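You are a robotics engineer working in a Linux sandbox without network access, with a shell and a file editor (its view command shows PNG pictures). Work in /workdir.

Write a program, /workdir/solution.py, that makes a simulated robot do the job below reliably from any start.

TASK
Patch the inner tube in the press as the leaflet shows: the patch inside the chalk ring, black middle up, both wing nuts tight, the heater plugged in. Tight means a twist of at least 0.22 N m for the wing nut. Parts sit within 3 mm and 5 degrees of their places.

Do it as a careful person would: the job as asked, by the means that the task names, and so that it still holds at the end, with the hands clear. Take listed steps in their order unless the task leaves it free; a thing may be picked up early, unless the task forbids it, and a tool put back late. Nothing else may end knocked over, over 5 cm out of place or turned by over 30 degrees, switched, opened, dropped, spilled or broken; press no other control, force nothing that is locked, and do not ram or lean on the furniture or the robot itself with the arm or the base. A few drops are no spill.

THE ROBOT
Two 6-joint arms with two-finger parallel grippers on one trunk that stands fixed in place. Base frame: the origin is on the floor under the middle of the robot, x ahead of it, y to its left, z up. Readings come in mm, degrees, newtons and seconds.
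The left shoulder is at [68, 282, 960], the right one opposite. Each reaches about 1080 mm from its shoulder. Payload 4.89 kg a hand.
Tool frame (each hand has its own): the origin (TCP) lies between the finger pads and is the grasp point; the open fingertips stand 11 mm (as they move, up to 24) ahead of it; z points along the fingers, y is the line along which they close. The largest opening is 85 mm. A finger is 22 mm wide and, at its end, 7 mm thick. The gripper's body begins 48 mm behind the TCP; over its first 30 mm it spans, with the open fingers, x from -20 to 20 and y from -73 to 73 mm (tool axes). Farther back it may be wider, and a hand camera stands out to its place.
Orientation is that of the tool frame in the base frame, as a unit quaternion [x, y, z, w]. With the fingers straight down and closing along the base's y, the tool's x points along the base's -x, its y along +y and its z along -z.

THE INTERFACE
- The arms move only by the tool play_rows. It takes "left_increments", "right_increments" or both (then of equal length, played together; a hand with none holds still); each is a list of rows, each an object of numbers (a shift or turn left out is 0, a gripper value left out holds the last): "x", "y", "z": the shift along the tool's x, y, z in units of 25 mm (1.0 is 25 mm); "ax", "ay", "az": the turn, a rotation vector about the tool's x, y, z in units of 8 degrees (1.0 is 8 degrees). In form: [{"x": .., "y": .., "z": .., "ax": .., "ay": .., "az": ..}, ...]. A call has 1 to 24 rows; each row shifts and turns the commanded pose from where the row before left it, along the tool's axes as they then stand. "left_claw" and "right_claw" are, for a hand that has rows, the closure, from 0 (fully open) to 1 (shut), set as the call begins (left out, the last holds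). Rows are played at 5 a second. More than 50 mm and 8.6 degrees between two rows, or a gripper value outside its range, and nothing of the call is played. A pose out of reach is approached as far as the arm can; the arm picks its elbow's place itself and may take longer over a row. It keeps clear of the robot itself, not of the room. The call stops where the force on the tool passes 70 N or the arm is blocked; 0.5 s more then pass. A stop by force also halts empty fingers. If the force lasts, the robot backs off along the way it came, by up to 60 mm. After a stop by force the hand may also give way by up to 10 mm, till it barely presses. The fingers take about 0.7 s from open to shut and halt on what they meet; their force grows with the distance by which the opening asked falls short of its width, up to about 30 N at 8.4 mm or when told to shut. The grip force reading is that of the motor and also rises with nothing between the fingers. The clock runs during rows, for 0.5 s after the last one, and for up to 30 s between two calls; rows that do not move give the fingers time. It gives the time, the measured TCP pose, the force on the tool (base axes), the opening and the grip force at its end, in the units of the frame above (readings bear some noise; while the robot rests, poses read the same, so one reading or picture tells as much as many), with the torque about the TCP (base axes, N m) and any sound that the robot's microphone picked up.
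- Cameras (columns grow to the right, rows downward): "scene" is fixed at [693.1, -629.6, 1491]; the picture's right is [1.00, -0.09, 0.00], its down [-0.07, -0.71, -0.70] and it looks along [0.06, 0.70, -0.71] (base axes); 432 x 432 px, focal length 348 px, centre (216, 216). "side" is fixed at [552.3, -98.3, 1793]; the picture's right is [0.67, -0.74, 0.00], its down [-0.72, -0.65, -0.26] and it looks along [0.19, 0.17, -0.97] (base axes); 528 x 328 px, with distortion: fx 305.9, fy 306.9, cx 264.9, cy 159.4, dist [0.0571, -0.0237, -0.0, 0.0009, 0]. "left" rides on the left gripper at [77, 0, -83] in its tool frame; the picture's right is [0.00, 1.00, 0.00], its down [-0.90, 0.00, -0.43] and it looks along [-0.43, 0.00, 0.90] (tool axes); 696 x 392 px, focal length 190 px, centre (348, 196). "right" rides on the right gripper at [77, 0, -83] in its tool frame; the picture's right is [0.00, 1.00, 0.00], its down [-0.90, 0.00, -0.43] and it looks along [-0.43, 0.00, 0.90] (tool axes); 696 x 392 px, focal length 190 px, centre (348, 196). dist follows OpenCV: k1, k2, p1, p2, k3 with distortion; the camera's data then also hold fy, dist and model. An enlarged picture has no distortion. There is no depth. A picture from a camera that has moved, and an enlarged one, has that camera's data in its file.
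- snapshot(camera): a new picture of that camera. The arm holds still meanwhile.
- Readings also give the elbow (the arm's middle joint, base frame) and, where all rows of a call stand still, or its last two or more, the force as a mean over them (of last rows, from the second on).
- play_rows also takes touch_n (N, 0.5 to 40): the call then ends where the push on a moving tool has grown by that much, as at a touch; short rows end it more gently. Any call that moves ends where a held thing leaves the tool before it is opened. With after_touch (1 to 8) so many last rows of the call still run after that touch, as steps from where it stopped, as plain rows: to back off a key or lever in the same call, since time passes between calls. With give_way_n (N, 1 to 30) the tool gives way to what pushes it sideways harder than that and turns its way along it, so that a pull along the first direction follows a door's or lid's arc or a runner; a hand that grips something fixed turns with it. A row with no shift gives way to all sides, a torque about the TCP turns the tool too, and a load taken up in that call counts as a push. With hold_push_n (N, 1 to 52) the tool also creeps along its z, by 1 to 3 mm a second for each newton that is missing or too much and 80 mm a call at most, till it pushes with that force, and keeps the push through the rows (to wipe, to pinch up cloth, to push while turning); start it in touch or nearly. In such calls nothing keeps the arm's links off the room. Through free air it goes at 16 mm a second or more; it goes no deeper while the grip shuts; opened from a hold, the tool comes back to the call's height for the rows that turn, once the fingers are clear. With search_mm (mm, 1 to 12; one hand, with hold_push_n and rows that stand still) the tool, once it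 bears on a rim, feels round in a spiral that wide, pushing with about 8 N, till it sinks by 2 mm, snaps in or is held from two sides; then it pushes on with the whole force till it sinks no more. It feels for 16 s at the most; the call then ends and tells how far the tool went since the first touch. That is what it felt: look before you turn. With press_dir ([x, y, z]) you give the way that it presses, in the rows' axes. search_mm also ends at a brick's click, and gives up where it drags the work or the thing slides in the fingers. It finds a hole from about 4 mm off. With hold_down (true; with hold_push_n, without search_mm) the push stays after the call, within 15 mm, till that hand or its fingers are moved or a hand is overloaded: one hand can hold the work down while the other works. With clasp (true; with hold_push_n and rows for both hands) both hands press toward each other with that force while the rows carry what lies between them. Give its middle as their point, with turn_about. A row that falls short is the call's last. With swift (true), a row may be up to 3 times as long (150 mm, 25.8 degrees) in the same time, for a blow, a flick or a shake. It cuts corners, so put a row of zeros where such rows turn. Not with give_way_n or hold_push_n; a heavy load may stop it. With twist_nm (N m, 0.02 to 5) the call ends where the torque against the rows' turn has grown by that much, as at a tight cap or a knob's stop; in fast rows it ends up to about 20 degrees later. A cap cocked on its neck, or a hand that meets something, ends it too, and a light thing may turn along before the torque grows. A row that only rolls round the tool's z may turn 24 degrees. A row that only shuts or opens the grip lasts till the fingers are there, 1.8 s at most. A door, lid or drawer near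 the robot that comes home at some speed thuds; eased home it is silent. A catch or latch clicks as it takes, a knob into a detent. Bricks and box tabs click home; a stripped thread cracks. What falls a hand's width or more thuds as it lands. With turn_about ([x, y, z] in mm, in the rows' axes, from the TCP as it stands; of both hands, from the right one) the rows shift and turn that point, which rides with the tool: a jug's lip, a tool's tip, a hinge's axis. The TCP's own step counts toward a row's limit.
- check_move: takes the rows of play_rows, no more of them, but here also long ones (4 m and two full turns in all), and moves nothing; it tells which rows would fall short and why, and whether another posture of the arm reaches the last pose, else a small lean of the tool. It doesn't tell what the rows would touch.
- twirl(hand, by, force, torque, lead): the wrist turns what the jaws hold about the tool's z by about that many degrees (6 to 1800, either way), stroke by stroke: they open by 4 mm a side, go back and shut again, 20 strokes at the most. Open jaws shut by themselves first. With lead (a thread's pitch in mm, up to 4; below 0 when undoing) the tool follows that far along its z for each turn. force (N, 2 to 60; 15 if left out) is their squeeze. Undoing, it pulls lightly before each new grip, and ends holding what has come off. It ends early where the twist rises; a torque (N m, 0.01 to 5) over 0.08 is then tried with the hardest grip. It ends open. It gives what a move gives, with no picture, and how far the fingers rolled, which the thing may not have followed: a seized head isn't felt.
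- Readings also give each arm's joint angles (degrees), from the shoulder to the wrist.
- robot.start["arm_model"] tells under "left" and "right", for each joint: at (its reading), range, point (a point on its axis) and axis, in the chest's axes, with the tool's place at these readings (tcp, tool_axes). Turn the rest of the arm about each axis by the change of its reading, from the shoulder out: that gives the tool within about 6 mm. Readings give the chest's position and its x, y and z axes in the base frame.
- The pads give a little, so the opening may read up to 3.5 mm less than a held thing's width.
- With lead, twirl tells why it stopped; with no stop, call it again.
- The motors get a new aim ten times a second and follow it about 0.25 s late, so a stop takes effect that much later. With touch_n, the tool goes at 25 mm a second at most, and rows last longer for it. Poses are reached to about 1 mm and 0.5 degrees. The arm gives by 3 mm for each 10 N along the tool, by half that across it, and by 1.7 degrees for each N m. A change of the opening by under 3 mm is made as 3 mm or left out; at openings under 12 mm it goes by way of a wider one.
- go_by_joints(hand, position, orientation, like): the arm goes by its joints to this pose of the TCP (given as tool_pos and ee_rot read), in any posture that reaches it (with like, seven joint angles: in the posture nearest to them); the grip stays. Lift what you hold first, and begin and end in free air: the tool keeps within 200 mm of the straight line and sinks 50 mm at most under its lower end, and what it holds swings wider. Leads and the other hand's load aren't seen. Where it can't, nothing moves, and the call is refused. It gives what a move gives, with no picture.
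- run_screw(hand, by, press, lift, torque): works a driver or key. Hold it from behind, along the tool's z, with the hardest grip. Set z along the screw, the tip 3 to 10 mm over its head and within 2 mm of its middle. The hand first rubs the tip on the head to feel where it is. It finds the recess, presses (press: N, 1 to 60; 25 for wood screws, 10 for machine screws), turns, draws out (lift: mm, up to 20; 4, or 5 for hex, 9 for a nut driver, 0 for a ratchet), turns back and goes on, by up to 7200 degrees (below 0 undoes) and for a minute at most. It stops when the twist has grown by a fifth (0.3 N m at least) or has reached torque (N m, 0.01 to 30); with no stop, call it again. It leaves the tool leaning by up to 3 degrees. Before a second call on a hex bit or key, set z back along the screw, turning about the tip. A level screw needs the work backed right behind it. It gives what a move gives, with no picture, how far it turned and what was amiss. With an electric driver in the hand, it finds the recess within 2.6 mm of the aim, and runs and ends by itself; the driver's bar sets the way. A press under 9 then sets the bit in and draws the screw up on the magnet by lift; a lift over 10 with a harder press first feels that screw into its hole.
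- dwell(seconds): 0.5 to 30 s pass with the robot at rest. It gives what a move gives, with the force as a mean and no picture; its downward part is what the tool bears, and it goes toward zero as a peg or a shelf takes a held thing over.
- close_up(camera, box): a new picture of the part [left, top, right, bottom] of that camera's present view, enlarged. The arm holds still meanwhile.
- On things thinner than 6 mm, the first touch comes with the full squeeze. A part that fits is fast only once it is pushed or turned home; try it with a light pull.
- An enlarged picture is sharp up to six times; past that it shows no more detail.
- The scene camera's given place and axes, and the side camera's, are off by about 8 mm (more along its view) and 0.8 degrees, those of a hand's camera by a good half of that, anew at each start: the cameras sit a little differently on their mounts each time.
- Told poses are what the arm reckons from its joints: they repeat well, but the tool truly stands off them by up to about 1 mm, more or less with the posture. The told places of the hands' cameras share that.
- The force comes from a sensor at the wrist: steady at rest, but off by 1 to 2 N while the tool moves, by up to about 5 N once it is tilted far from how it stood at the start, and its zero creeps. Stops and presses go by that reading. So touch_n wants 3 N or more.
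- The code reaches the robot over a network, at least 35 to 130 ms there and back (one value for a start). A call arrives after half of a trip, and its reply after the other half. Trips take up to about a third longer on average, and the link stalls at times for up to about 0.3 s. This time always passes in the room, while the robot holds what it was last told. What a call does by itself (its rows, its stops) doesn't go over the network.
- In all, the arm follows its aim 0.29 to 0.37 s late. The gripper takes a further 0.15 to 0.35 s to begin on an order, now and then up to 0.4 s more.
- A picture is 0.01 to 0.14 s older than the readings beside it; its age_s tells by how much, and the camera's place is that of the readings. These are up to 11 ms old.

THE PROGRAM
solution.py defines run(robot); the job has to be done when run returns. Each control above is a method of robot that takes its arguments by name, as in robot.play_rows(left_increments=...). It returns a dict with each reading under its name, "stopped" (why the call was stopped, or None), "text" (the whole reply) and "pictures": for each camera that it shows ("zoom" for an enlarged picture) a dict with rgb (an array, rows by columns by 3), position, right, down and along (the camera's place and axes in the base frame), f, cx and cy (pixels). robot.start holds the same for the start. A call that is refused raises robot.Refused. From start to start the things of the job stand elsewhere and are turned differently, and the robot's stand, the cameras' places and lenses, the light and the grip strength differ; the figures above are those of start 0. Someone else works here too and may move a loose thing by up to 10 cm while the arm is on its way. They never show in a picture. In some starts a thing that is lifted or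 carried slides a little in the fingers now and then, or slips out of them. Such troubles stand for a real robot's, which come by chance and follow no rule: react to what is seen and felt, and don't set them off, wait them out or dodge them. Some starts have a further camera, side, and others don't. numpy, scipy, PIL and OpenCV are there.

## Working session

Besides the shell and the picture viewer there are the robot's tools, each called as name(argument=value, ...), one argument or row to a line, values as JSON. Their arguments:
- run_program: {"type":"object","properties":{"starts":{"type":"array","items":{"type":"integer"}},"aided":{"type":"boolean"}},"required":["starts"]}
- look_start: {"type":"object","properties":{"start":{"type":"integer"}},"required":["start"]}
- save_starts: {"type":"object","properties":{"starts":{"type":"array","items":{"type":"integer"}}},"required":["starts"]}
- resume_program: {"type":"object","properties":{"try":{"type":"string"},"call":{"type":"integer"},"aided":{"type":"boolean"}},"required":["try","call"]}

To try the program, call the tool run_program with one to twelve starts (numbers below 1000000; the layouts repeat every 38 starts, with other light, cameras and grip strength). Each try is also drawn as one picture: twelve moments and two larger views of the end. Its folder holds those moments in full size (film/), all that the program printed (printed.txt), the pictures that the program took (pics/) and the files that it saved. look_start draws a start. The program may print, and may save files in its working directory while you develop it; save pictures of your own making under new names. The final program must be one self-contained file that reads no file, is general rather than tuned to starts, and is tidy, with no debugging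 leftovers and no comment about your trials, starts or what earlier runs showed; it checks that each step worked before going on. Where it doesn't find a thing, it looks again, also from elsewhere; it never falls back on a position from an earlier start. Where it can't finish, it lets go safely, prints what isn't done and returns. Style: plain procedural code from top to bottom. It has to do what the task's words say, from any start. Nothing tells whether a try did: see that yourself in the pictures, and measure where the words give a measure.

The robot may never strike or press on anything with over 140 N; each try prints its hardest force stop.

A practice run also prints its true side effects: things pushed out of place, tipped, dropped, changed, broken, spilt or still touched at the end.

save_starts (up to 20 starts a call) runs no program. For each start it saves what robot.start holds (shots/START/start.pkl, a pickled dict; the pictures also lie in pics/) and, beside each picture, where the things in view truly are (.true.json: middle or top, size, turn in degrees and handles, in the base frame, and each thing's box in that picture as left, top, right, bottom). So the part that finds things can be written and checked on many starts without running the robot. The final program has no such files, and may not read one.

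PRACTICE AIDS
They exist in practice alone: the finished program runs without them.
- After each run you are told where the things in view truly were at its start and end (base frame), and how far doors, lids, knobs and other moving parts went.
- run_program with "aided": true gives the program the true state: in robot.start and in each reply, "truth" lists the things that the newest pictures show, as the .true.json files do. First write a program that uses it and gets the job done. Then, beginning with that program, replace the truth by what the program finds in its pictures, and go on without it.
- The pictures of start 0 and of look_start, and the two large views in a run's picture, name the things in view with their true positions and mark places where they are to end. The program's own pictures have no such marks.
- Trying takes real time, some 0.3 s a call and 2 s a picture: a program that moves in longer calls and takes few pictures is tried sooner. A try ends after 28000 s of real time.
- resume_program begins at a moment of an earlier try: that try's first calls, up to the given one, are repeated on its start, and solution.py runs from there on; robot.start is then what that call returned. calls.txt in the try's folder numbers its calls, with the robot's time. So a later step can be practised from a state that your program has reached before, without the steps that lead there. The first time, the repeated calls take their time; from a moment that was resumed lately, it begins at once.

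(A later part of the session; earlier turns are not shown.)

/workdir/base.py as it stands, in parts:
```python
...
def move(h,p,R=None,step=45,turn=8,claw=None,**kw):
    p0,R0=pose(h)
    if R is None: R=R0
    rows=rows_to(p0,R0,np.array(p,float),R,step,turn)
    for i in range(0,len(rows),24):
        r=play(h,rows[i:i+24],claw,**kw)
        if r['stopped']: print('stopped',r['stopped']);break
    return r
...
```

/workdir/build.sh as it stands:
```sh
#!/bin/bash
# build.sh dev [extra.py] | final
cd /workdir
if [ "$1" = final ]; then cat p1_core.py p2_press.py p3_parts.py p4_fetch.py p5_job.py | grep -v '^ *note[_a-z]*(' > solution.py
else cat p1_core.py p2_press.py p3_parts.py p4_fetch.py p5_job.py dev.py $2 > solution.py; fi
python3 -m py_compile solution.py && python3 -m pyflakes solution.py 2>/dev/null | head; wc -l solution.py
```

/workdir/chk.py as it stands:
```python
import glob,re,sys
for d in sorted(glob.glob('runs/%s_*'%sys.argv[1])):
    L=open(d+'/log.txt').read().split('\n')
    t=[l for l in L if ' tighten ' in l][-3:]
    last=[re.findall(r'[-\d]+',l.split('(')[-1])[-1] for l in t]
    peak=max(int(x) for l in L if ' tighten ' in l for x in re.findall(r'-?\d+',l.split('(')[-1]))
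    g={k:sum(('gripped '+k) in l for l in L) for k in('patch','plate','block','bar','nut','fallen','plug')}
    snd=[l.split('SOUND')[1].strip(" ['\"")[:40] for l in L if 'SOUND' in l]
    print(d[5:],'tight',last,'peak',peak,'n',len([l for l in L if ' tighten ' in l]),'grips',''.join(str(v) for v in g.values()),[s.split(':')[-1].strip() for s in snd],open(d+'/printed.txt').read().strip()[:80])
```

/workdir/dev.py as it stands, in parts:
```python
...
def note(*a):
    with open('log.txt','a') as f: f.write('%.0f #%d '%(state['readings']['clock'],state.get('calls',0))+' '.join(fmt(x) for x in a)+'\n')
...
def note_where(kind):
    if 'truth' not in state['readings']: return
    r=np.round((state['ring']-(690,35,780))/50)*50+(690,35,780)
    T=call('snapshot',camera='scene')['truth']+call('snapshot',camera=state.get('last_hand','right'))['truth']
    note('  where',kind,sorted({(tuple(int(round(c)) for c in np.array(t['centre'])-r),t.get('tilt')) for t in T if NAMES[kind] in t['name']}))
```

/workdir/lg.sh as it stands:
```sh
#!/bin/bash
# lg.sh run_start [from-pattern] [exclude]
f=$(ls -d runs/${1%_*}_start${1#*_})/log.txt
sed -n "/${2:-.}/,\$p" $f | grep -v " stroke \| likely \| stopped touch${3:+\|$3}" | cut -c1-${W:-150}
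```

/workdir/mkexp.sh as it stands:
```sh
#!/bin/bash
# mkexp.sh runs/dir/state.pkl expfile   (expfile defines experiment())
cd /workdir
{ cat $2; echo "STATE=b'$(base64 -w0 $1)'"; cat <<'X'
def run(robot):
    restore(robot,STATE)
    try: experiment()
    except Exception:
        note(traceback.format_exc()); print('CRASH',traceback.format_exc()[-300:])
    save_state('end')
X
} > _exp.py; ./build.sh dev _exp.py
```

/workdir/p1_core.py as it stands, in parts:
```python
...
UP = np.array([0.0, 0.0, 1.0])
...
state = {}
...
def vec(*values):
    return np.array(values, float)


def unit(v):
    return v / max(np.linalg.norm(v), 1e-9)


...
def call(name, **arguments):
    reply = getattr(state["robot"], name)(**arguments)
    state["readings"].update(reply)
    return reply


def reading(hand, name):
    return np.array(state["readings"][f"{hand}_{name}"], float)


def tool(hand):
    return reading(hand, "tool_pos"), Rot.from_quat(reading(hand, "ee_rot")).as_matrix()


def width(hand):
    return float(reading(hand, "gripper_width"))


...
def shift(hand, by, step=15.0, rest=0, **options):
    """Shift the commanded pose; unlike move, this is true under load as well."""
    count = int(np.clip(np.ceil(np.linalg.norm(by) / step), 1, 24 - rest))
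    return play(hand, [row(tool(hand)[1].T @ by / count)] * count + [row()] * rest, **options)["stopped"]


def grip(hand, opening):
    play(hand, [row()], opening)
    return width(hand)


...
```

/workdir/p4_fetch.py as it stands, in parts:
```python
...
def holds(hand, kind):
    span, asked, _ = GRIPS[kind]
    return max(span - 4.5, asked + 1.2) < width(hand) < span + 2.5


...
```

```bash
cd /workdir && for r in 035_23 036_23 048_26 037_26; do echo == $r; W=125 ./lg.sh $r "inspect right ((0.[0-9]* bar" | sed -n '1,/STEP wing/p' | grep -v " grasp \| reached \| gripped bar 3[78]\|hover" | sed 's/) (0\..*//' | head -34; done
```

```text
== 035_23
169 #105 inspect right ((0.58 bar [783.0 -218.2 739.9] 73.94
188 #115 slid [-45.3 -52.0 0.00] [-1.80 -5.7 1.10] 38.00 [-5.8 -12.4 2.30]
197 #119 inspect right ((0.66 bar [783.8 -218.7 739.9] 73.01
210 #127 slid [-45.4 -52.0 0.00] [-1.60 -4.1 0.80] 38.00 [-4.0 -9.6 1.20]
219 #131 inspect right ((0.65 bar [784.5 -219.3 739.9] 72.58
234 #140 slid [-45.4 -52.0 0.00] [-1.90 -5.5 0.80] 38.00 [-5.9 -11.0 1.20]
243 #144 inspect right ((0.64 bar [785.2 -219.7 739.9] 72.08
256 #151 slid [-47.5 -54.1 0.00] [-4.0 -11.3 1.80] 38.00 [-3.9 -11.4 2.80]
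264 #155 inspect right ((0.65 bar [786.2 -220.2 739.9] 71.94
277 #162 slid [-47.6 -54.0 0.00] [-1.50 -4.2 0.50] 38.00 [-4.5 -10.0 2.10]
286 #166 inspect right ((0.64 bar [786.5 -221.0 739.9] 71.57
301 #175 slid [-47.4 -54.2 0.00] [-4.5 -12.1 1.40] 38.00 [-2.00 -8.6 4.4]
309 #179 inspect right ((0.63 bar [787.4 -221.6 739.9] 70.92
321 #185 slid [-48.1 -53.6 0.00] [-2.20 -5.5 0.40] 38.00 [-5.3 -10.9 2.50]
329 #189 inspect right ((0.63 bar [788.7 -223.1 739.9] 69.10
343 #196 slid [-51.0 -55.0 0.00] [-9.4 -19.4 1.60] 28.80 [-6.1 -12.0 1.50]
352 #200 inspect right ((0.49 bar [835.7 -271.2 739.9] 9.83
369 #209 slid [-69.8 -41.1 0.00] [-71.0 -39.8 0.40] 38.00 [0.10 0.60 -0.70]
376 #213 inspect right ((0.60 bar [764.7 -312.0 739.9] 11.35
390 #222 slid [-2.18 -2.06 0.00] [-1.90 -2.30 -0.40] 38.00 [-0.50 0.30 -0.20]
396 #225 held bar 0.91 38.00 [0.40 -0.01 0.00] [0.15 0.41 0.30]
400 #230   truth bar [-0.10 1.11 0.14] yaw 90.00 tilt 0
405 #232 lowered bar [0.09 0.62 -0.49] -1.33 [-1.20 0.10 -1.20]
408 #235 placed bar (0.78 0.78) [-0.05 0.82 -0.00]
408 #236   stack  patch(1,0,1) t0 plate(1,0,7) t0 block(-1,0,33) t0 bar(0,0,42) t0
408 #236 STEP wing nuts
== 036_23
234 #144 inspect right ((0.58 bar [783.3 -218.0 739.6] 74.14
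253 #154 slid [-45.2 -52.1 0.00] [-1.60 -4.9 0.80] 38.00 [-4.9 -9.8 1.80]
261 #158 inspect right ((0.66 bar [783.4 -218.0 739.6] 73.39
276 #167 slid [-45.2 -52.1 0.00] [-1.50 -4.0 0.60] 38.00 [-4.0 -7.8 1.00]
285 #171 inspect right ((0.64 bar [783.9 -218.7 739.6] 73.06
300 #180 slid [-45.3 -52.0 0.00] [-1.70 -5.3 0.90] 38.00 [-4.6 -10.2 0.20]
308 #184 inspect right ((0.64 bar [784.7 -219.2 739.6] 72.68
323 #193 slid [-45.2 -52.1 0.00] [-1.50 -4.9 0.60] 38.00 [-6.1 -11.2 2.00]
332 #197 inspect right ((0.64 bar [785.5 -219.7 739.6] 72.37
345 #204 slid [-47.4 -54.2 0.00] [-1.40 -3.4 0.60] 38.00 [-3.3 -7.3 1.80]
353 #208 inspect right ((0.63 bar [785.9 -220.5 739.6] 71.99
368 #217 slid [-47.6 -54.0 0.00] [-1.70 -5.1 0.80] 38.00 [-6.2 -9.2 1.30]
377 #221 inspect right ((0.63 bar [786.6 -220.9 739.6] 71.60
391 #230 slid [-47.8 -53.8 0.00] [-1.10 -2.20 0.30] 38.00 [0.30 -6.7 0.90]
400 #234 inspect right ((0.65 bar [787.5 -221.8 739.6] 71.05
414 #243 slid [-49.9 -56.0 0.00] [-2.30 -5.3 0.70] 38.00 [-6.6 -10.0 1.40]
423 #247 inspect right ((0.65 bar [788.8 -222.7 739.6] 66.27
437 #253 inspect right ((0.63 bar [801.5 -239.7 739.6] 51.15
458 #263 slid [-59.9 -54.5 0.00] [-59.9 -55.5 -0.60] 38.00 [0.30 1.20 0.40]
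466 #267 inspect right ((0.70 bar [742.0 -294.0 739.6] 51.18
484 #278 held bar 0.91 38.00 [0.25 0.15 0.04] [0.42 0.54 0.75]
485 #280   truth bar [-0.05 0.99 0.39] yaw 90.00 tilt 1
490 #282 lowered bar [-0.02 0.45 -0.25] -0.85 [-0.80 0.40 -1.30]
492 #285 placed bar (0.77 0.77) [-0.01 0.23 -0.00]
492 #286   stack  patch(1,0,1) t0 plate(0,-1,7) t0 block(0,0,33) t0 bar(0,0,42) t0
492 #286 STEP wing nuts
== 048_26
271 #360 inspect right ((0.58 bar [726.2 -338.4 740.1] 178.08
284 #369 stalled [-29.4 -5.9 0.00] [-4.1 -0.10 0.80] 38.00 [-11.0 0.20 3.2]
290 #373 inspect right ((0.64 bar [725.7 -338.0 740.1] 176.75
304 #382 stalled [-29.4 -5.9 0.00] [-4.1 0.10 0.60] 38.00 [-11.3 0.10 3.5]
310 #386 inspect right ((0.60 bar [725.7 -338.9 740.1] 176.93
324 #395 stalled [-29.4 -5.9 0.00] [-4.4 0.10 0.60] 38.00 [-9.6 0.50 2.70]
330 #399 inspect right ((0.61 bar [725.5 -339.3 740.1] 176.39
344 #408 stalled [-29.4 -6.0 0.00] [-5.2 -0.10 0.70] 38.00 [-12.0 -1.10 3.0]
350 #412 inspect right ((0.58 bar [725.1 -339.4 740.1] 175.88
364 #421 stalled [-29.4 -6.0 0.00] [-3.3 0.00 0.30] 38.00 [-7.5 -0.20 1.70]
370 #425 inspect right ((0.63 bar [725.1 -339.6 740.1] 174.75
384 #434 stalled [-29.4 -6.0 0.00] [-3.1 0.20 0.50] 38.00 [-6.0 -1.00 2.30]
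390 #438 inspect right ((0.64 bar [724.7 -339.8 740.1] 174.15
403 #447 stalled [-29.4 -6.1 0.00] [-4.0 0.00 -0.20] 38.00 [-7.5 0.50 1.40]
410 #451 inspect right ((0.64 bar [724.3 -340.4 740.1] 173.79
423 #460 stalled [-29.4 -6.2 0.00] [-10.6 -0.10 1.10] 38.00 [-8.7 0.90 2.10]
430 #464 inspect right ((0.63 bar [723.6 -342.1 740.1] 172.39
450 #476 held bar 0.93 38.00 [4.8 0.17 0.10] [-0.34 0.69 -0.84]
454 #481   truth bar [0.32 -0.68 0.95] yaw -90.00 tilt 1
458 #483 lowered bar [0.16 -0.36 -0.03] -2.96 [-0.10 -0.10 -2.20]
462 #486 placed bar (0.75 0.75) [0.01 -0.58 -0.00]
462 #487   stack  patch(1,0,1) t0 plate(0,-1,7) t0 block(0,0,33) t0 bar(0,-1,42) t0
== 037_26
260 #166 inspect right ((0.63 bar [726.0 -337.8 740.1] 177.31
273 #175 slid [-29.4 -5.9 0.00] [-5.5 -0.10 0.90] 38.00 [-11.7 -1.00 2.90]
275 #176 stopped stopped in row 3 (right hand): the held thing left the tool; the commanded pose is now the [726.1 -337.0 819
281 #180 placed bar (0.00 0.09) [0.00 0.00 0.00]
281 #181   stack  patch(1,0,1) t0 plate(0,-1,7) t0 block(0,0,33) t0
286 #183 inspect right ((0.62 bar [725.9 -337.7 740.1] 176.85
300 #192 slid [-29.4 -5.9 0.00] [-3.9 -0.20 0.50] 38.00 [-10.8 -0.70 3.4]
301 #193 stopped stopped in row 3 (right hand): the held thing left the tool; the commanded pose is now the [725.0 -337.8 818
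307 #197 placed bar (0.00 0.08) [0.00 0.00 0.00]
307 #198   stack  patch(1,0,1) t0 plate(0,-1,7) t0 block(0,0,33) t0
312 #200 inspect right ((0.60 bar [725.4 -338.5 740.1] 176.52
326 #209 slid [-29.4 -6.0 0.00] [-4.0 0.00 0.40] 38.00 [-10.4 -0.10 3.2]
327 #210 stopped stopped in row 3 (right hand): the held thing left the tool; the commanded pose is now the [726.6 -339.7 818
333 #214 placed bar (0.00 0.18) [-101.1 -108.7 -0.00]
333 #215   stack  patch(1,0,1) t0 plate(0,-1,7) t0 block(0,0,33) t0
338 #217 inspect right ((0.64 bar [725.2 -339.0 740.1] 176.12
351 #226 slid [-29.4 -6.1 0.00] [-2.50 -0.30 0.30] 38.00 [-4.9 -0.60 1.70]
353 #227 stopped stopped in row 3 (right hand): the held thing left the tool; the commanded pose is now the [724.5 -339.6 818
359 #231 placed bar (0.00 0.08) [0.00 0.00 0.00]
359 #232   stack  patch(1,0,1) t0 plate(0,-1,7) t0 block(0,0,33) t0
363 #234 inspect right ((0.61 bar [724.7 -341.0 740.1] 176.22
377 #243 slid [-29.4 -6.2 0.00] [-4.1 -0.70 0.70] 38.00 [-11.0 -1.80 3.4]
378 #244 stopped stopped in row 3 (right hand): the held thing left the tool; the commanded pose is now the [725.4 -341.5 818
385 #248 placed bar (0.00 0.08) [0.00 0.00 0.00]
385 #249   stack  patch(1,0,1) t0 plate(0,-1,7) t0 block(0,0,33) t0
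389 #251 inspect right ((0.62 bar [724.3 -341.9 740.1] 174.79
403 #260 slid [-26.4 -5.7 0.00] [-4.4 -0.60 0.70] 38.00 [-11.6 -2.60 2.40]
413 #265 placed bar (0.00 0.30) [31.5 14.9 0.00]
413 #266   stack  patch(1,0,1) t0 plate(0,-1,7) t0 block(0,1,33) t0 bar(-17,2,75) t91
422 #270 inspect right ((0.16 bar [764.9 -174.0 740.1] 0.19
434 #274 inspect right ((0.02 bar [796.1 -238.0 740.1] 0.00
440 #276 inspect right ((0.01 bar [778.6 -238.0 740.1] 0.00
448 #280 inspect right ((0.02 bar [797.6 -237.5 740.1] 0.00
468 #288 inspect right ((0.36 bar [830.6 -213.0 740.1] 2.10
```

```bash
cd /workdir && cat > e7.py <<'E'
def seen(hand):
    T=[t for t in call('snapshot',camera='scene')['truth'] if 'clamp bar' in t['name']]
    return (T[0]['centre'],T[0]['yaw'],T[0]['tilt']) if T else None
def experiment():
    hand='right'; at,axes=tool(hand); state['last_hand']='right'
    slide=vec(-45.6,-51.8,0)
    for k in range(30):
        s=shift(hand,slide+UP*0.5,step=5.0,touch_n=25.0)
        note('tug',k,tool(hand)[0]-at,reading(hand,'wrist_force'),width(hand),seen(hand))
        if not s or not holds(hand,'bar'): break
        grip(hand,46); move(hand,at,axes,step=3.0); grip(hand,0)
    note_where('bar')
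E
./mkexp.sh runs/051_start99/state_end.pkl e7.py
```

```text
1440 solution.py
```

resume_program(
  try="051_start99",
  call=127,
  aided=true,
)

```text
start 99: the program ran to its end; ended at 356 s after 119 calls; force stops 0; side effects: tp bar is still touched; picture: runs/053_start99/film.png
truly, at the start (base frame, mm): rubber patch middle [663.0, 135.0, 761.0], turned -94.0 degrees; round mould plate middle [629.0, 0.0, 744.0], turned -140.0 degrees; heater block middle [701.0, 261.0, 762.0], turned 169.0 degrees; clamp bar middle [784.0, -217.0, 745.0], turned 164.0 degrees; wing nut middle [621.0, -141.0, 750.0], turned 29.0 degrees; wing nut middle [651.0, -75.0, 750.0], turned -19.0 degrees; heater plug middle [945.0, -96.0, 749.0], turned 81.0 degrees; patch rest middle [663.0, 135.0, 750.0], turned -94.0 degrees; blue lead middle [679.0, 511.0, 743.0]; blue plug middle [776.0, 488.0, 746.0], turned -90.0 degrees; blue plug middle [776.0, 534.0, 746.0], turned -90.0 degrees
truly, at the end (base frame, mm): round mould plate middle [790.0, -15.0, 787.0], turned -166.0 degrees; heater block middle [790.0, -16.0, 813.0], turned 90.0 degrees; clamp bar middle [779.0, -228.0, 746.0], turned 140.0 degrees; wing nut middle [621.0, -141.0, 750.0], turned 29.0 degrees; wing nut middle [651.0, -75.0, 750.0], turned -19.0 degrees; heater plug middle [945.0, -96.0, 749.0], turned 81.0 degrees; heater lead middle [1001.0, -135.0, 744.0]; punctured inner tube middle [1001.0, -14.0, 762.0]; blue lead middle [679.0, 511.0, 743.0]; orange lead middle [679.0, 609.0, 743.0]; patch rest middle [663.0, 135.0, 750.0], turned -94.0 degrees; blue plug middle [776.0, 488.0, 746.0], turned -90.0 degrees
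```

```bash
cd /workdir && cat runs/053*/log.txt | cut -c1-170
```

```text
216 #370 tug 0 [-0.30 -0.70 0.10] [1.00 1.00 0.00] 38.10 ((784.00 -217.00 745.00) 163.00 0)
221 #375 tug 1 [-0.50 -1.00 0.00] [0.20 2.20 0.30] 38.10 ((784.00 -218.00 745.00) 163.00 0)
226 #380 tug 2 [-0.10 -0.40 0.00] [0.30 0.40 -0.10] 38.10 ((784.00 -218.00 745.00) 163.00 0)
232 #385 tug 3 [-1.30 -3.6 0.40] [-2.40 -5.6 1.60] 38.10 ((784.00 -218.00 745.00) 163.00 0)
239 #390 tug 4 [0.00 -0.80 0.60] [-2.20 -6.5 1.90] 38.10 ((784.00 -218.00 745.00) 162.00 0)
244 #395 tug 5 [-1.40 -3.8 0.70] [-5.4 -11.0 2.30] 38.10 ((785.00 -218.00 745.00) 162.00 0)
251 #400 tug 6 [0.00 -0.80 0.70] [-4.5 -9.9 1.60] 38.10 ((785.00 -219.00 745.00) 162.00 0)
257 #405 tug 7 [-0.20 -2.00 0.90] [-3.9 -11.1 0.70] 38.10 ((785.00 -219.00 745.00) 162.00 0)
263 #410 tug 8 [1.00 0.90 0.10] [1.30 -4.3 -0.20] 38.50 ((785.00 -219.00 745.00) 162.00 0)
270 #415 tug 9 [-2.10 -8.1 1.60] [-3.8 -11.4 0.60] 38.50 ((785.00 -219.00 745.00) 162.00 1)
276 #420 tug 10 [1.00 -0.20 0.90] [0.70 -5.1 -0.10] 38.50 ((786.00 -220.00 745.00) 162.00 0)
282 #425 tug 11 [-0.50 -4.5 1.60] [-2.60 -9.0 0.60] 38.50 ((786.00 -220.00 745.00) 161.00 0)
288 #430 tug 12 [0.40 -2.40 1.60] [-1.20 -9.5 2.20] 38.50 ((786.00 -220.00 745.00) 161.00 0)
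294 #435 tug 13 [-0.10 -3.5 0.50] [-1.80 -6.8 1.30] 38.90 ((787.00 -220.00 745.00) 161.00 0)
300 #440 tug 14 [1.40 -0.90 0.90] [0.40 -3.6 -0.50] 38.50 ((787.00 -221.00 745.00) 161.00 0)
305 #445 tug 15 [0.10 -3.1 1.40] [-0.10 -7.6 2.40] 38.90 ((787.00 -221.00 745.00) 161.00 0)
312 #450 tug 16 [-0.10 -4.5 0.90] [-0.30 -6.6 0.40] 38.90 ((787.00 -221.00 745.00) 160.00 0)
317 #455 tug 17 [0.00 -3.7 1.50] [-3.4 -7.9 0.40] 38.90 ((787.00 -221.00 745.00) 160.00 0)
324 #460 tug 18 [0.00 -3.8 1.00] [-1.40 -6.4 0.10] 38.90 ((788.00 -221.00 745.00) 160.00 0)
329 #465 tug 19 [0.30 -3.5 1.60] [-0.60 -8.1 0.00] 38.90 ((788.00 -222.00 745.00) 160.00 0)
336 #470 tug 20 [0.30 -2.10 1.40] [-2.00 -6.3 0.50] 39.20 ((788.00 -222.00 745.00) 159.00 0)
342 #475 tug 21 [-3.8 -9.3 1.20] [-5.3 -9.7 1.60] 39.60 ((789.00 -223.00 745.00) 157.00 1)
348 #480 tug 22 [0.30 0.40 1.80] [-2.20 -5.1 1.00] 40.30 ((789.00 -224.00 745.00) 156.00 1)
355 #485 tug 23 [-26.2 -28.0 -0.80] [-0.30 -0.40 -0.20] 0.00 ((779.00 -227.00 746.00) 140.00 4)
355 #487   where bar (((-11 -212 -34) 4))
```

```bash
cd /workdir && cat > e7.py <<'E'
def seen(hand):
    T=[t for t in call('snapshot',camera='scene')['truth'] if 'clamp bar' in t['name']]
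    return (T[0]['centre'],T[0]['yaw'],T[0]['tilt']) if T else None
def experiment():
    hand='right'; at,axes=tool(hand); state['last_hand']='right'
    way=unit(vec(-0.28,-0.96,0))
    free=reading(hand,'wrist_force')
    for k in range(70):
        f=reading(hand,'wrist_force')-free
        by=np.clip((way*18+f)/8,-3,3)*[1,1,0]
        shift(hand,by,rest=14 if -f@way>9 else 2)
        if k%3==0: note('pull',k,tool(hand)[0]-at,reading(hand,'wrist_force')-free,width(hand),seen(hand))
        if (tool(hand)[0]-at)@way>45 or not holds(hand,'bar'): break
    note('end',k,tool(hand)[0]-at,reading(hand,'wrist_force')-free,width(hand),seen(hand))
E
./mkexp.sh runs/051_start99/state_end.pkl e7.py
```

```text
1442 solution.py
```

resume_program(
  try="051_start99",
  call=127,
  aided=true,
)

```text
start 99: the program ran to its end; ended at 469 s after 95 calls; force stops 0; side effects: tp bar is still touched; picture: runs/054_start99/film.png
truly, at the start (base frame, mm): rubber patch middle [663.0, 135.0, 761.0], turned -94.0 degrees; round mould plate middle [629.0, 0.0, 744.0], turned -140.0 degrees; heater block middle [701.0, 261.0, 762.0], turned 169.0 degrees; clamp bar middle [784.0, -217.0, 745.0], turned 164.0 degrees; wing nut middle [621.0, -141.0, 750.0], turned 29.0 degrees; wing nut middle [651.0, -75.0, 750.0], turned -19.0 degrees; heater plug middle [945.0, -96.0, 749.0], turned 81.0 degrees; patch rest middle [663.0, 135.0, 750.0], turned -94.0 degrees; blue lead middle [679.0, 511.0, 743.0]; blue plug middle [776.0, 488.0, 746.0], turned -90.0 degrees; blue plug middle [776.0, 534.0, 746.0], turned -90.0 degrees
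truly, at the end (base frame, mm): round mould plate middle [790.0, -15.0, 787.0], turned -166.0 degrees; heater block middle [790.0, -16.0, 813.0], turned 90.0 degrees; clamp bar middle [783.0, -216.0, 745.0], turned 163.0 degrees; wing nut middle [621.0, -141.0, 750.0], turned 29.0 degrees; wing nut middle [651.0, -75.0, 750.0], turned -19.0 degrees; heater plug middle [945.0, -96.0, 749.0], turned 81.0 degrees; heater lead middle [1001.0, -135.0, 744.0]; punctured inner tube middle [1003.0, -15.0, 761.0]; blue lead middle [679.0, 511.0, 743.0]; patch rest middle [663.0, 135.0, 750.0], turned -94.0 degrees; orange lead middle [679.0, 609.0, 743.0]; blue plug middle [776.0, 488.0, 746.0], turned -90.0 degrees
```

```bash
cd /workdir && cat runs/054*/log.txt | cut -c1-170
```

```text
216 #370 pull 0 [-0.10 -0.10 -0.10] [2.30 4.5 0.30] 38.10 ((784.00 -217.00 745.00) 163.00 0)
225 #374 pull 3 [-0.10 -0.70 -0.30] [5.2 12.0 0.10] 38.10 ((784.00 -218.00 745.00) 163.00 0)
236 #378 pull 6 [-0.20 -1.00 -0.50] [4.7 15.6 0.20] 38.10 ((784.00 -218.00 745.00) 163.00 0)
247 #382 pull 9 [-0.40 -1.10 -0.80] [4.7 15.6 0.30] 38.10 ((784.00 -218.00 745.00) 163.00 0)
258 #386 pull 12 [-0.60 -1.50 -0.90] [7.0 18.1 0.00] 38.10 ((784.00 -218.00 745.00) 163.00 0)
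269 #390 pull 15 [-0.70 -1.50 -1.00] [5.4 16.2 0.20] 38.10 ((783.00 -217.00 745.00) 163.00 0)
280 #394 pull 18 [-0.80 -1.60 -1.20] [2.60 16.8 0.40] 38.10 ((783.00 -217.00 745.00) 163.00 0)
292 #398 pull 21 [-0.90 -1.70 -1.30] [2.10 16.8 0.10] 38.10 ((783.00 -217.00 745.00) 163.00 0)
303 #402 pull 24 [-1.00 -1.80 -1.60] [7.4 18.1 0.10] 38.10 ((783.00 -217.00 745.00) 163.00 0)
314 #406 pull 27 [-1.10 -1.90 -1.70] [7.4 18.0 0.10] 38.10 ((783.00 -217.00 745.00) 163.00 0)
325 #410 pull 30 [-1.20 -1.90 -1.80] [2.90 17.0 0.10] 38.10 ((783.00 -217.00 745.00) 163.00 0)
336 #414 pull 33 [-1.40 -1.90 -1.90] [7.4 18.2 0.20] 38.10 ((783.00 -217.00 745.00) 163.00 0)
347 #418 pull 36 [-1.40 -1.90 -2.00] [6.5 16.2 0.30] 38.10 ((783.00 -217.00 745.00) 163.00 0)
358 #422 pull 39 [-1.40 -2.00 -2.00] [3.5 17.4 0.10] 38.10 ((783.00 -217.00 745.00) 163.00 0)
369 #426 pull 42 [-1.60 -1.70 -2.10] [8.2 18.4 0.30] 38.10 ((783.00 -217.00 745.00) 163.00 0)
380 #430 pull 45 [-1.60 -1.80 -2.10] [6.3 16.5 0.40] 38.10 ((783.00 -216.00 745.00) 163.00 0)
392 #434 pull 48 [-1.60 -1.80 -2.10] [3.7 17.1 0.20] 38.10 ((783.00 -216.00 745.00) 163.00 0)
403 #438 pull 51 [-1.70 -1.90 -2.10] [3.6 17.1 0.30] 38.10 ((783.00 -216.00 745.00) 163.00 0)
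414 #442 pull 54 [-1.80 -1.90 -2.10] [8.0 18.4 0.30] 38.10 ((783.00 -216.00 745.00) 163.00 0)
425 #446 pull 57 [-1.80 -2.00 -2.10] [7.9 18.4 0.50] 38.10 ((783.00 -216.00 745.00) 163.00 0)
436 #450 pull 60 [-1.80 -2.00 -2.10] [3.7 17.0 0.30] 38.10 ((783.00 -216.00 745.00) 163.00 0)
447 #454 pull 63 [-1.90 -2.00 -2.10] [5.3 19.4 0.50] 38.10 ((783.00 -216.00 745.00) 163.00 0)
458 #458 pull 66 [-2.00 -2.10 -2.10] [7.6 18.2 0.40] 38.10 ((783.00 -216.00 745.00) 163.00 0)
469 #462 pull 69 [-2.00 -2.10 -2.10] [4.3 17.3 0.40] 38.10 ((783.00 -216.00 745.00) 163.00 0)
469 #463 end 69 [-2.00 -2.10 -2.10] [4.3 17.3 0.40] 38.10 ((783.00 -216.00 745.00) 163.00 0)
```

```bash
cd /workdir && sed -i "s/peak=max(int(x) for l in L if ' tighten ' in l for x in re.findall(r'-?\\\\d+',l.split('(')\[-1\]))/peak=max([0]+[int(x) for l in L if ' tighten ' in l for x in re.findall(r'-?\\\\d+',l.split('(')[-1])])/" chk.py; W=135 ./lg.sh 051_92 "STEP patch" | sed -n '1,/STEP plate/p' | sed 's/) (0\..*//'; grep -h "left the tool\|STEP" runs/05[01]*/log.txt | grep -B1 "left the tool" | grep -v "^--" | sed 's/stopped stopped in//; s/: the held.*now t[h]*e* */ /' | cut -c1-100
```

```text
55 #32 STEP patch
62 #35 inspect right ((0.90 patch [583.6 5.3 760.5] -0.18
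62 #35 grasp patch ((0.36 30 0 54.00 0
64 #37 hover patch 1.00 [583.5 5.1 760.5] [-0.17 -0.22 -0.00] 1.48
68 #40 reached [-0.56 0.18 -0.96] [-0.00 0.00 0.00] [0.20 0.30 0.20]
70 #41 gripped patch 39.90 [12.4] [-0.56 0.18 -0.86] [0.10 0.20 0.30]
74 #43   SOUND heard: thud
74 #43 stopped stopped in row 8 (right hand): the held thing left the tool; the commanded pose is now the [680.9 -69.6 906.6] [-0.20 0.
78 #47 placed patch (0.00 0.00) [0.00 0.00 0.00]
80 #49 inspect right ((0.60 patch [613.8 -36.9 760.5] -10.99
80 #49 grasp patch ((0.37 30 0 54.00 0
83 #51 hover patch 0.71 [606.9 -37.3 760.5] [-6.9 -0.38 -0.00] 1.52
85 #53 inspect right ((0.86 patch [615.6 -34.2 740.5] 0.61
85 #53 grasp patch ((0.38 30 0 54.00 0
88 #55 hover patch 0.65 [615.0 -34.2 740.5] [-0.60 0.06 0.00] 11.10
98 #62 reached [1.25 0.57 4.3] [-0.00 0.00 0.00] [0.00 -0.10 0.90]
98 #62 gripped patch 53.90 [0.20] [1.25 0.57 4.3] [0.00 -0.10 0.90]
103 #66 inspect right ((0.87 patch [615.1 -33.9 740.5] -5.01
103 #66 grasp patch ((0.40 15 0 54.00 0
105 #68 hover patch 0.67 [615.0 -34.0 740.5] [-0.14 -0.10 0.00] 1.16
115 #75 reached [-0.09 0.11 4.2] [-0.00 0.00 0.00] [0.10 -0.10 1.10]
115 #75 gripped patch 53.90 [0.00] [-0.09 0.11 4.2] [0.10 -0.10 1.10]
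119 #79 inspect right ((0.88 patch [615.0 -33.6 740.5] -5.48
119 #79 grasp patch ((0.41 45 0 54.00 0
122 #81 hover patch 0.64 [614.8 -33.7 740.5] [-0.19 -0.11 0.00] 4.48
132 #88 reached [0.50 0.07 4.4] [-0.00 0.00 0.00] [-0.10 -0.20 0.90]
132 #88 gripped patch 53.90 [0.00] [0.50 0.07 4.4] [-0.10 -0.20 0.90]
137 #92 inspect right ((0.89 patch [615.7 -33.6 740.5] -4.34
137 #92 grasp patch ((0.45 0 0 54.00 0
139 #94 hover patch 0.69 [615.5 -33.6 740.5] [-0.18 0.02 0.00] -3.36
149 #101 reached [-0.49 -0.34 4.2] [-0.00 0.00 0.00] [0.20 -0.60 1.50]
149 #101 gripped patch 53.90 [0.00] [-0.49 -0.34 4.2] [0.20 -0.60 1.50]
153 #105 inspect right ((0.89 patch [615.6 -32.8 740.5] -6.05
153 #105 grasp patch ((0.46 60 0 54.00 0
157 #107 hover patch 0.57 [615.1 -32.9 740.5] [-0.53 -0.04 0.00] -0.03
166 #114 reached [0.14 0.57 4.3] [-0.00 0.00 0.00] [-0.10 -0.30 1.00]
166 #114 gripped patch 53.90 [0.70] [0.14 0.57 4.3] [-0.10 -0.30 1.00]
172 #118 inspect right ((0.86 patch [609.8 -32.9 760.5] 18.56
172 #118 grasp patch ((0.37 0 0 54.00 0
174 #120 hover patch 0.61 [606.4 -36.2 760.5] [-3.4 -3.2 -0.00] 19.44
180 #125 reached [0.82 -0.24 -0.26] [-0.00 0.00 0.00] [0.00 -0.10 -0.20]
182 #126 gripped patch 37.10 [0.10] [0.82 -0.24 -0.16] [0.30 0.00 0.10]
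187 #130 inspect right ((0.88 patch [615.7 -33.3 740.5] -5.94
187 #130 grasp patch ((0.51 345 0 54.00 0
189 #132 hover patch 0.77 [615.5 -33.5 740.5] [-0.12 -0.24 -0.00] 0.33
196 #137 reached [0.36 -0.55 -0.16] [-0.00 0.00 0.00] [0.30 0.00 -0.10]
198 #138 gripped patch 39.20 [9.1] [0.16 -0.55 0.94] [0.30 0.40 2.30]
202 #141 held patch 0.68 39.20 [0.03 0.79 0.15] [1.19 2.40 -0.12]
209 #147 lowered patch [-0.27 -0.14 1.05] 0.71 [-0.10 -0.30 1.00]
212 #150 placed patch (1.00 1.00) [-2.23 -0.49 0.00]
214 #152 hover patch 1.00 [737.8 -115.2 780.5] [-0.04 -0.02 0.00] -0.21
220 #157 reached [-0.10 0.24 0.44] [-0.00 0.00 0.00] [0.70 0.20 -0.30]
221 #158 gripped patch 39.20 [9.2] [-0.20 0.54 0.94] [0.00 0.30 2.60]
223 #160 held patch 1.00 39.20 [0.29 0.14 -0.07] [0.06 -0.63 0.00]
230 #166 lowered patch [-0.33 0.70 0.62] 0.17 [0.40 0.10 0.50]
233 #169 placed patch (1.00 1.00) [-0.17 0.39 0.00]
233 #169 STEP plate
163 #96 STEP bar
189 #109  row 10 (right hand) [672.2 -5.1 905.4] [-0.10 -0.60 -0.20]
258 #146  row 3 (right hand) [539.9 -23.5 819.1] [0.00 -0.50 -0.80]
282 #161  row 3 (right hand) [536.2 -24.7 819.1] [0.10 -0.80 -0.40]
118 #71 STEP block
137 #82  row 8 (right hand) [692.3 43.3 819.7] [0.40 0.70 -1.10]
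95 #55 STEP plate
113 #67  row 9 (right hand) [830.3 -62.8 906.0] [0.10 0.00 0.00]
198 #122 STEP wing nuts
216 #133  row 5 (right hand) [723.6 -192.5 822.3] [0.10 -0.90 -0.40]
112 #68 STEP block
151 #87  row 5 (right hand) [705.2 164.7 821.2] [0.00 -0.90 -1.70]
178 #102  row 6 (right hand) [711.9 144.3 820.6] [-0.50 -0.80 -1.00]
252 #147 STEP wing nuts
272 #159  row 7 (right hand) [692.0 -136.5 905.7] [0.40 -0.10 -0.90]
55 #32 STEP patch
74 #43  row 8 (right hand) [680.9 -69.6 906.6] [-0.20 0.30 0.00]
117 #76 STEP block
137 #85  row 6 (left hand) [716.5 213.7 821.2] [0.20 0.10 -0.40]
```

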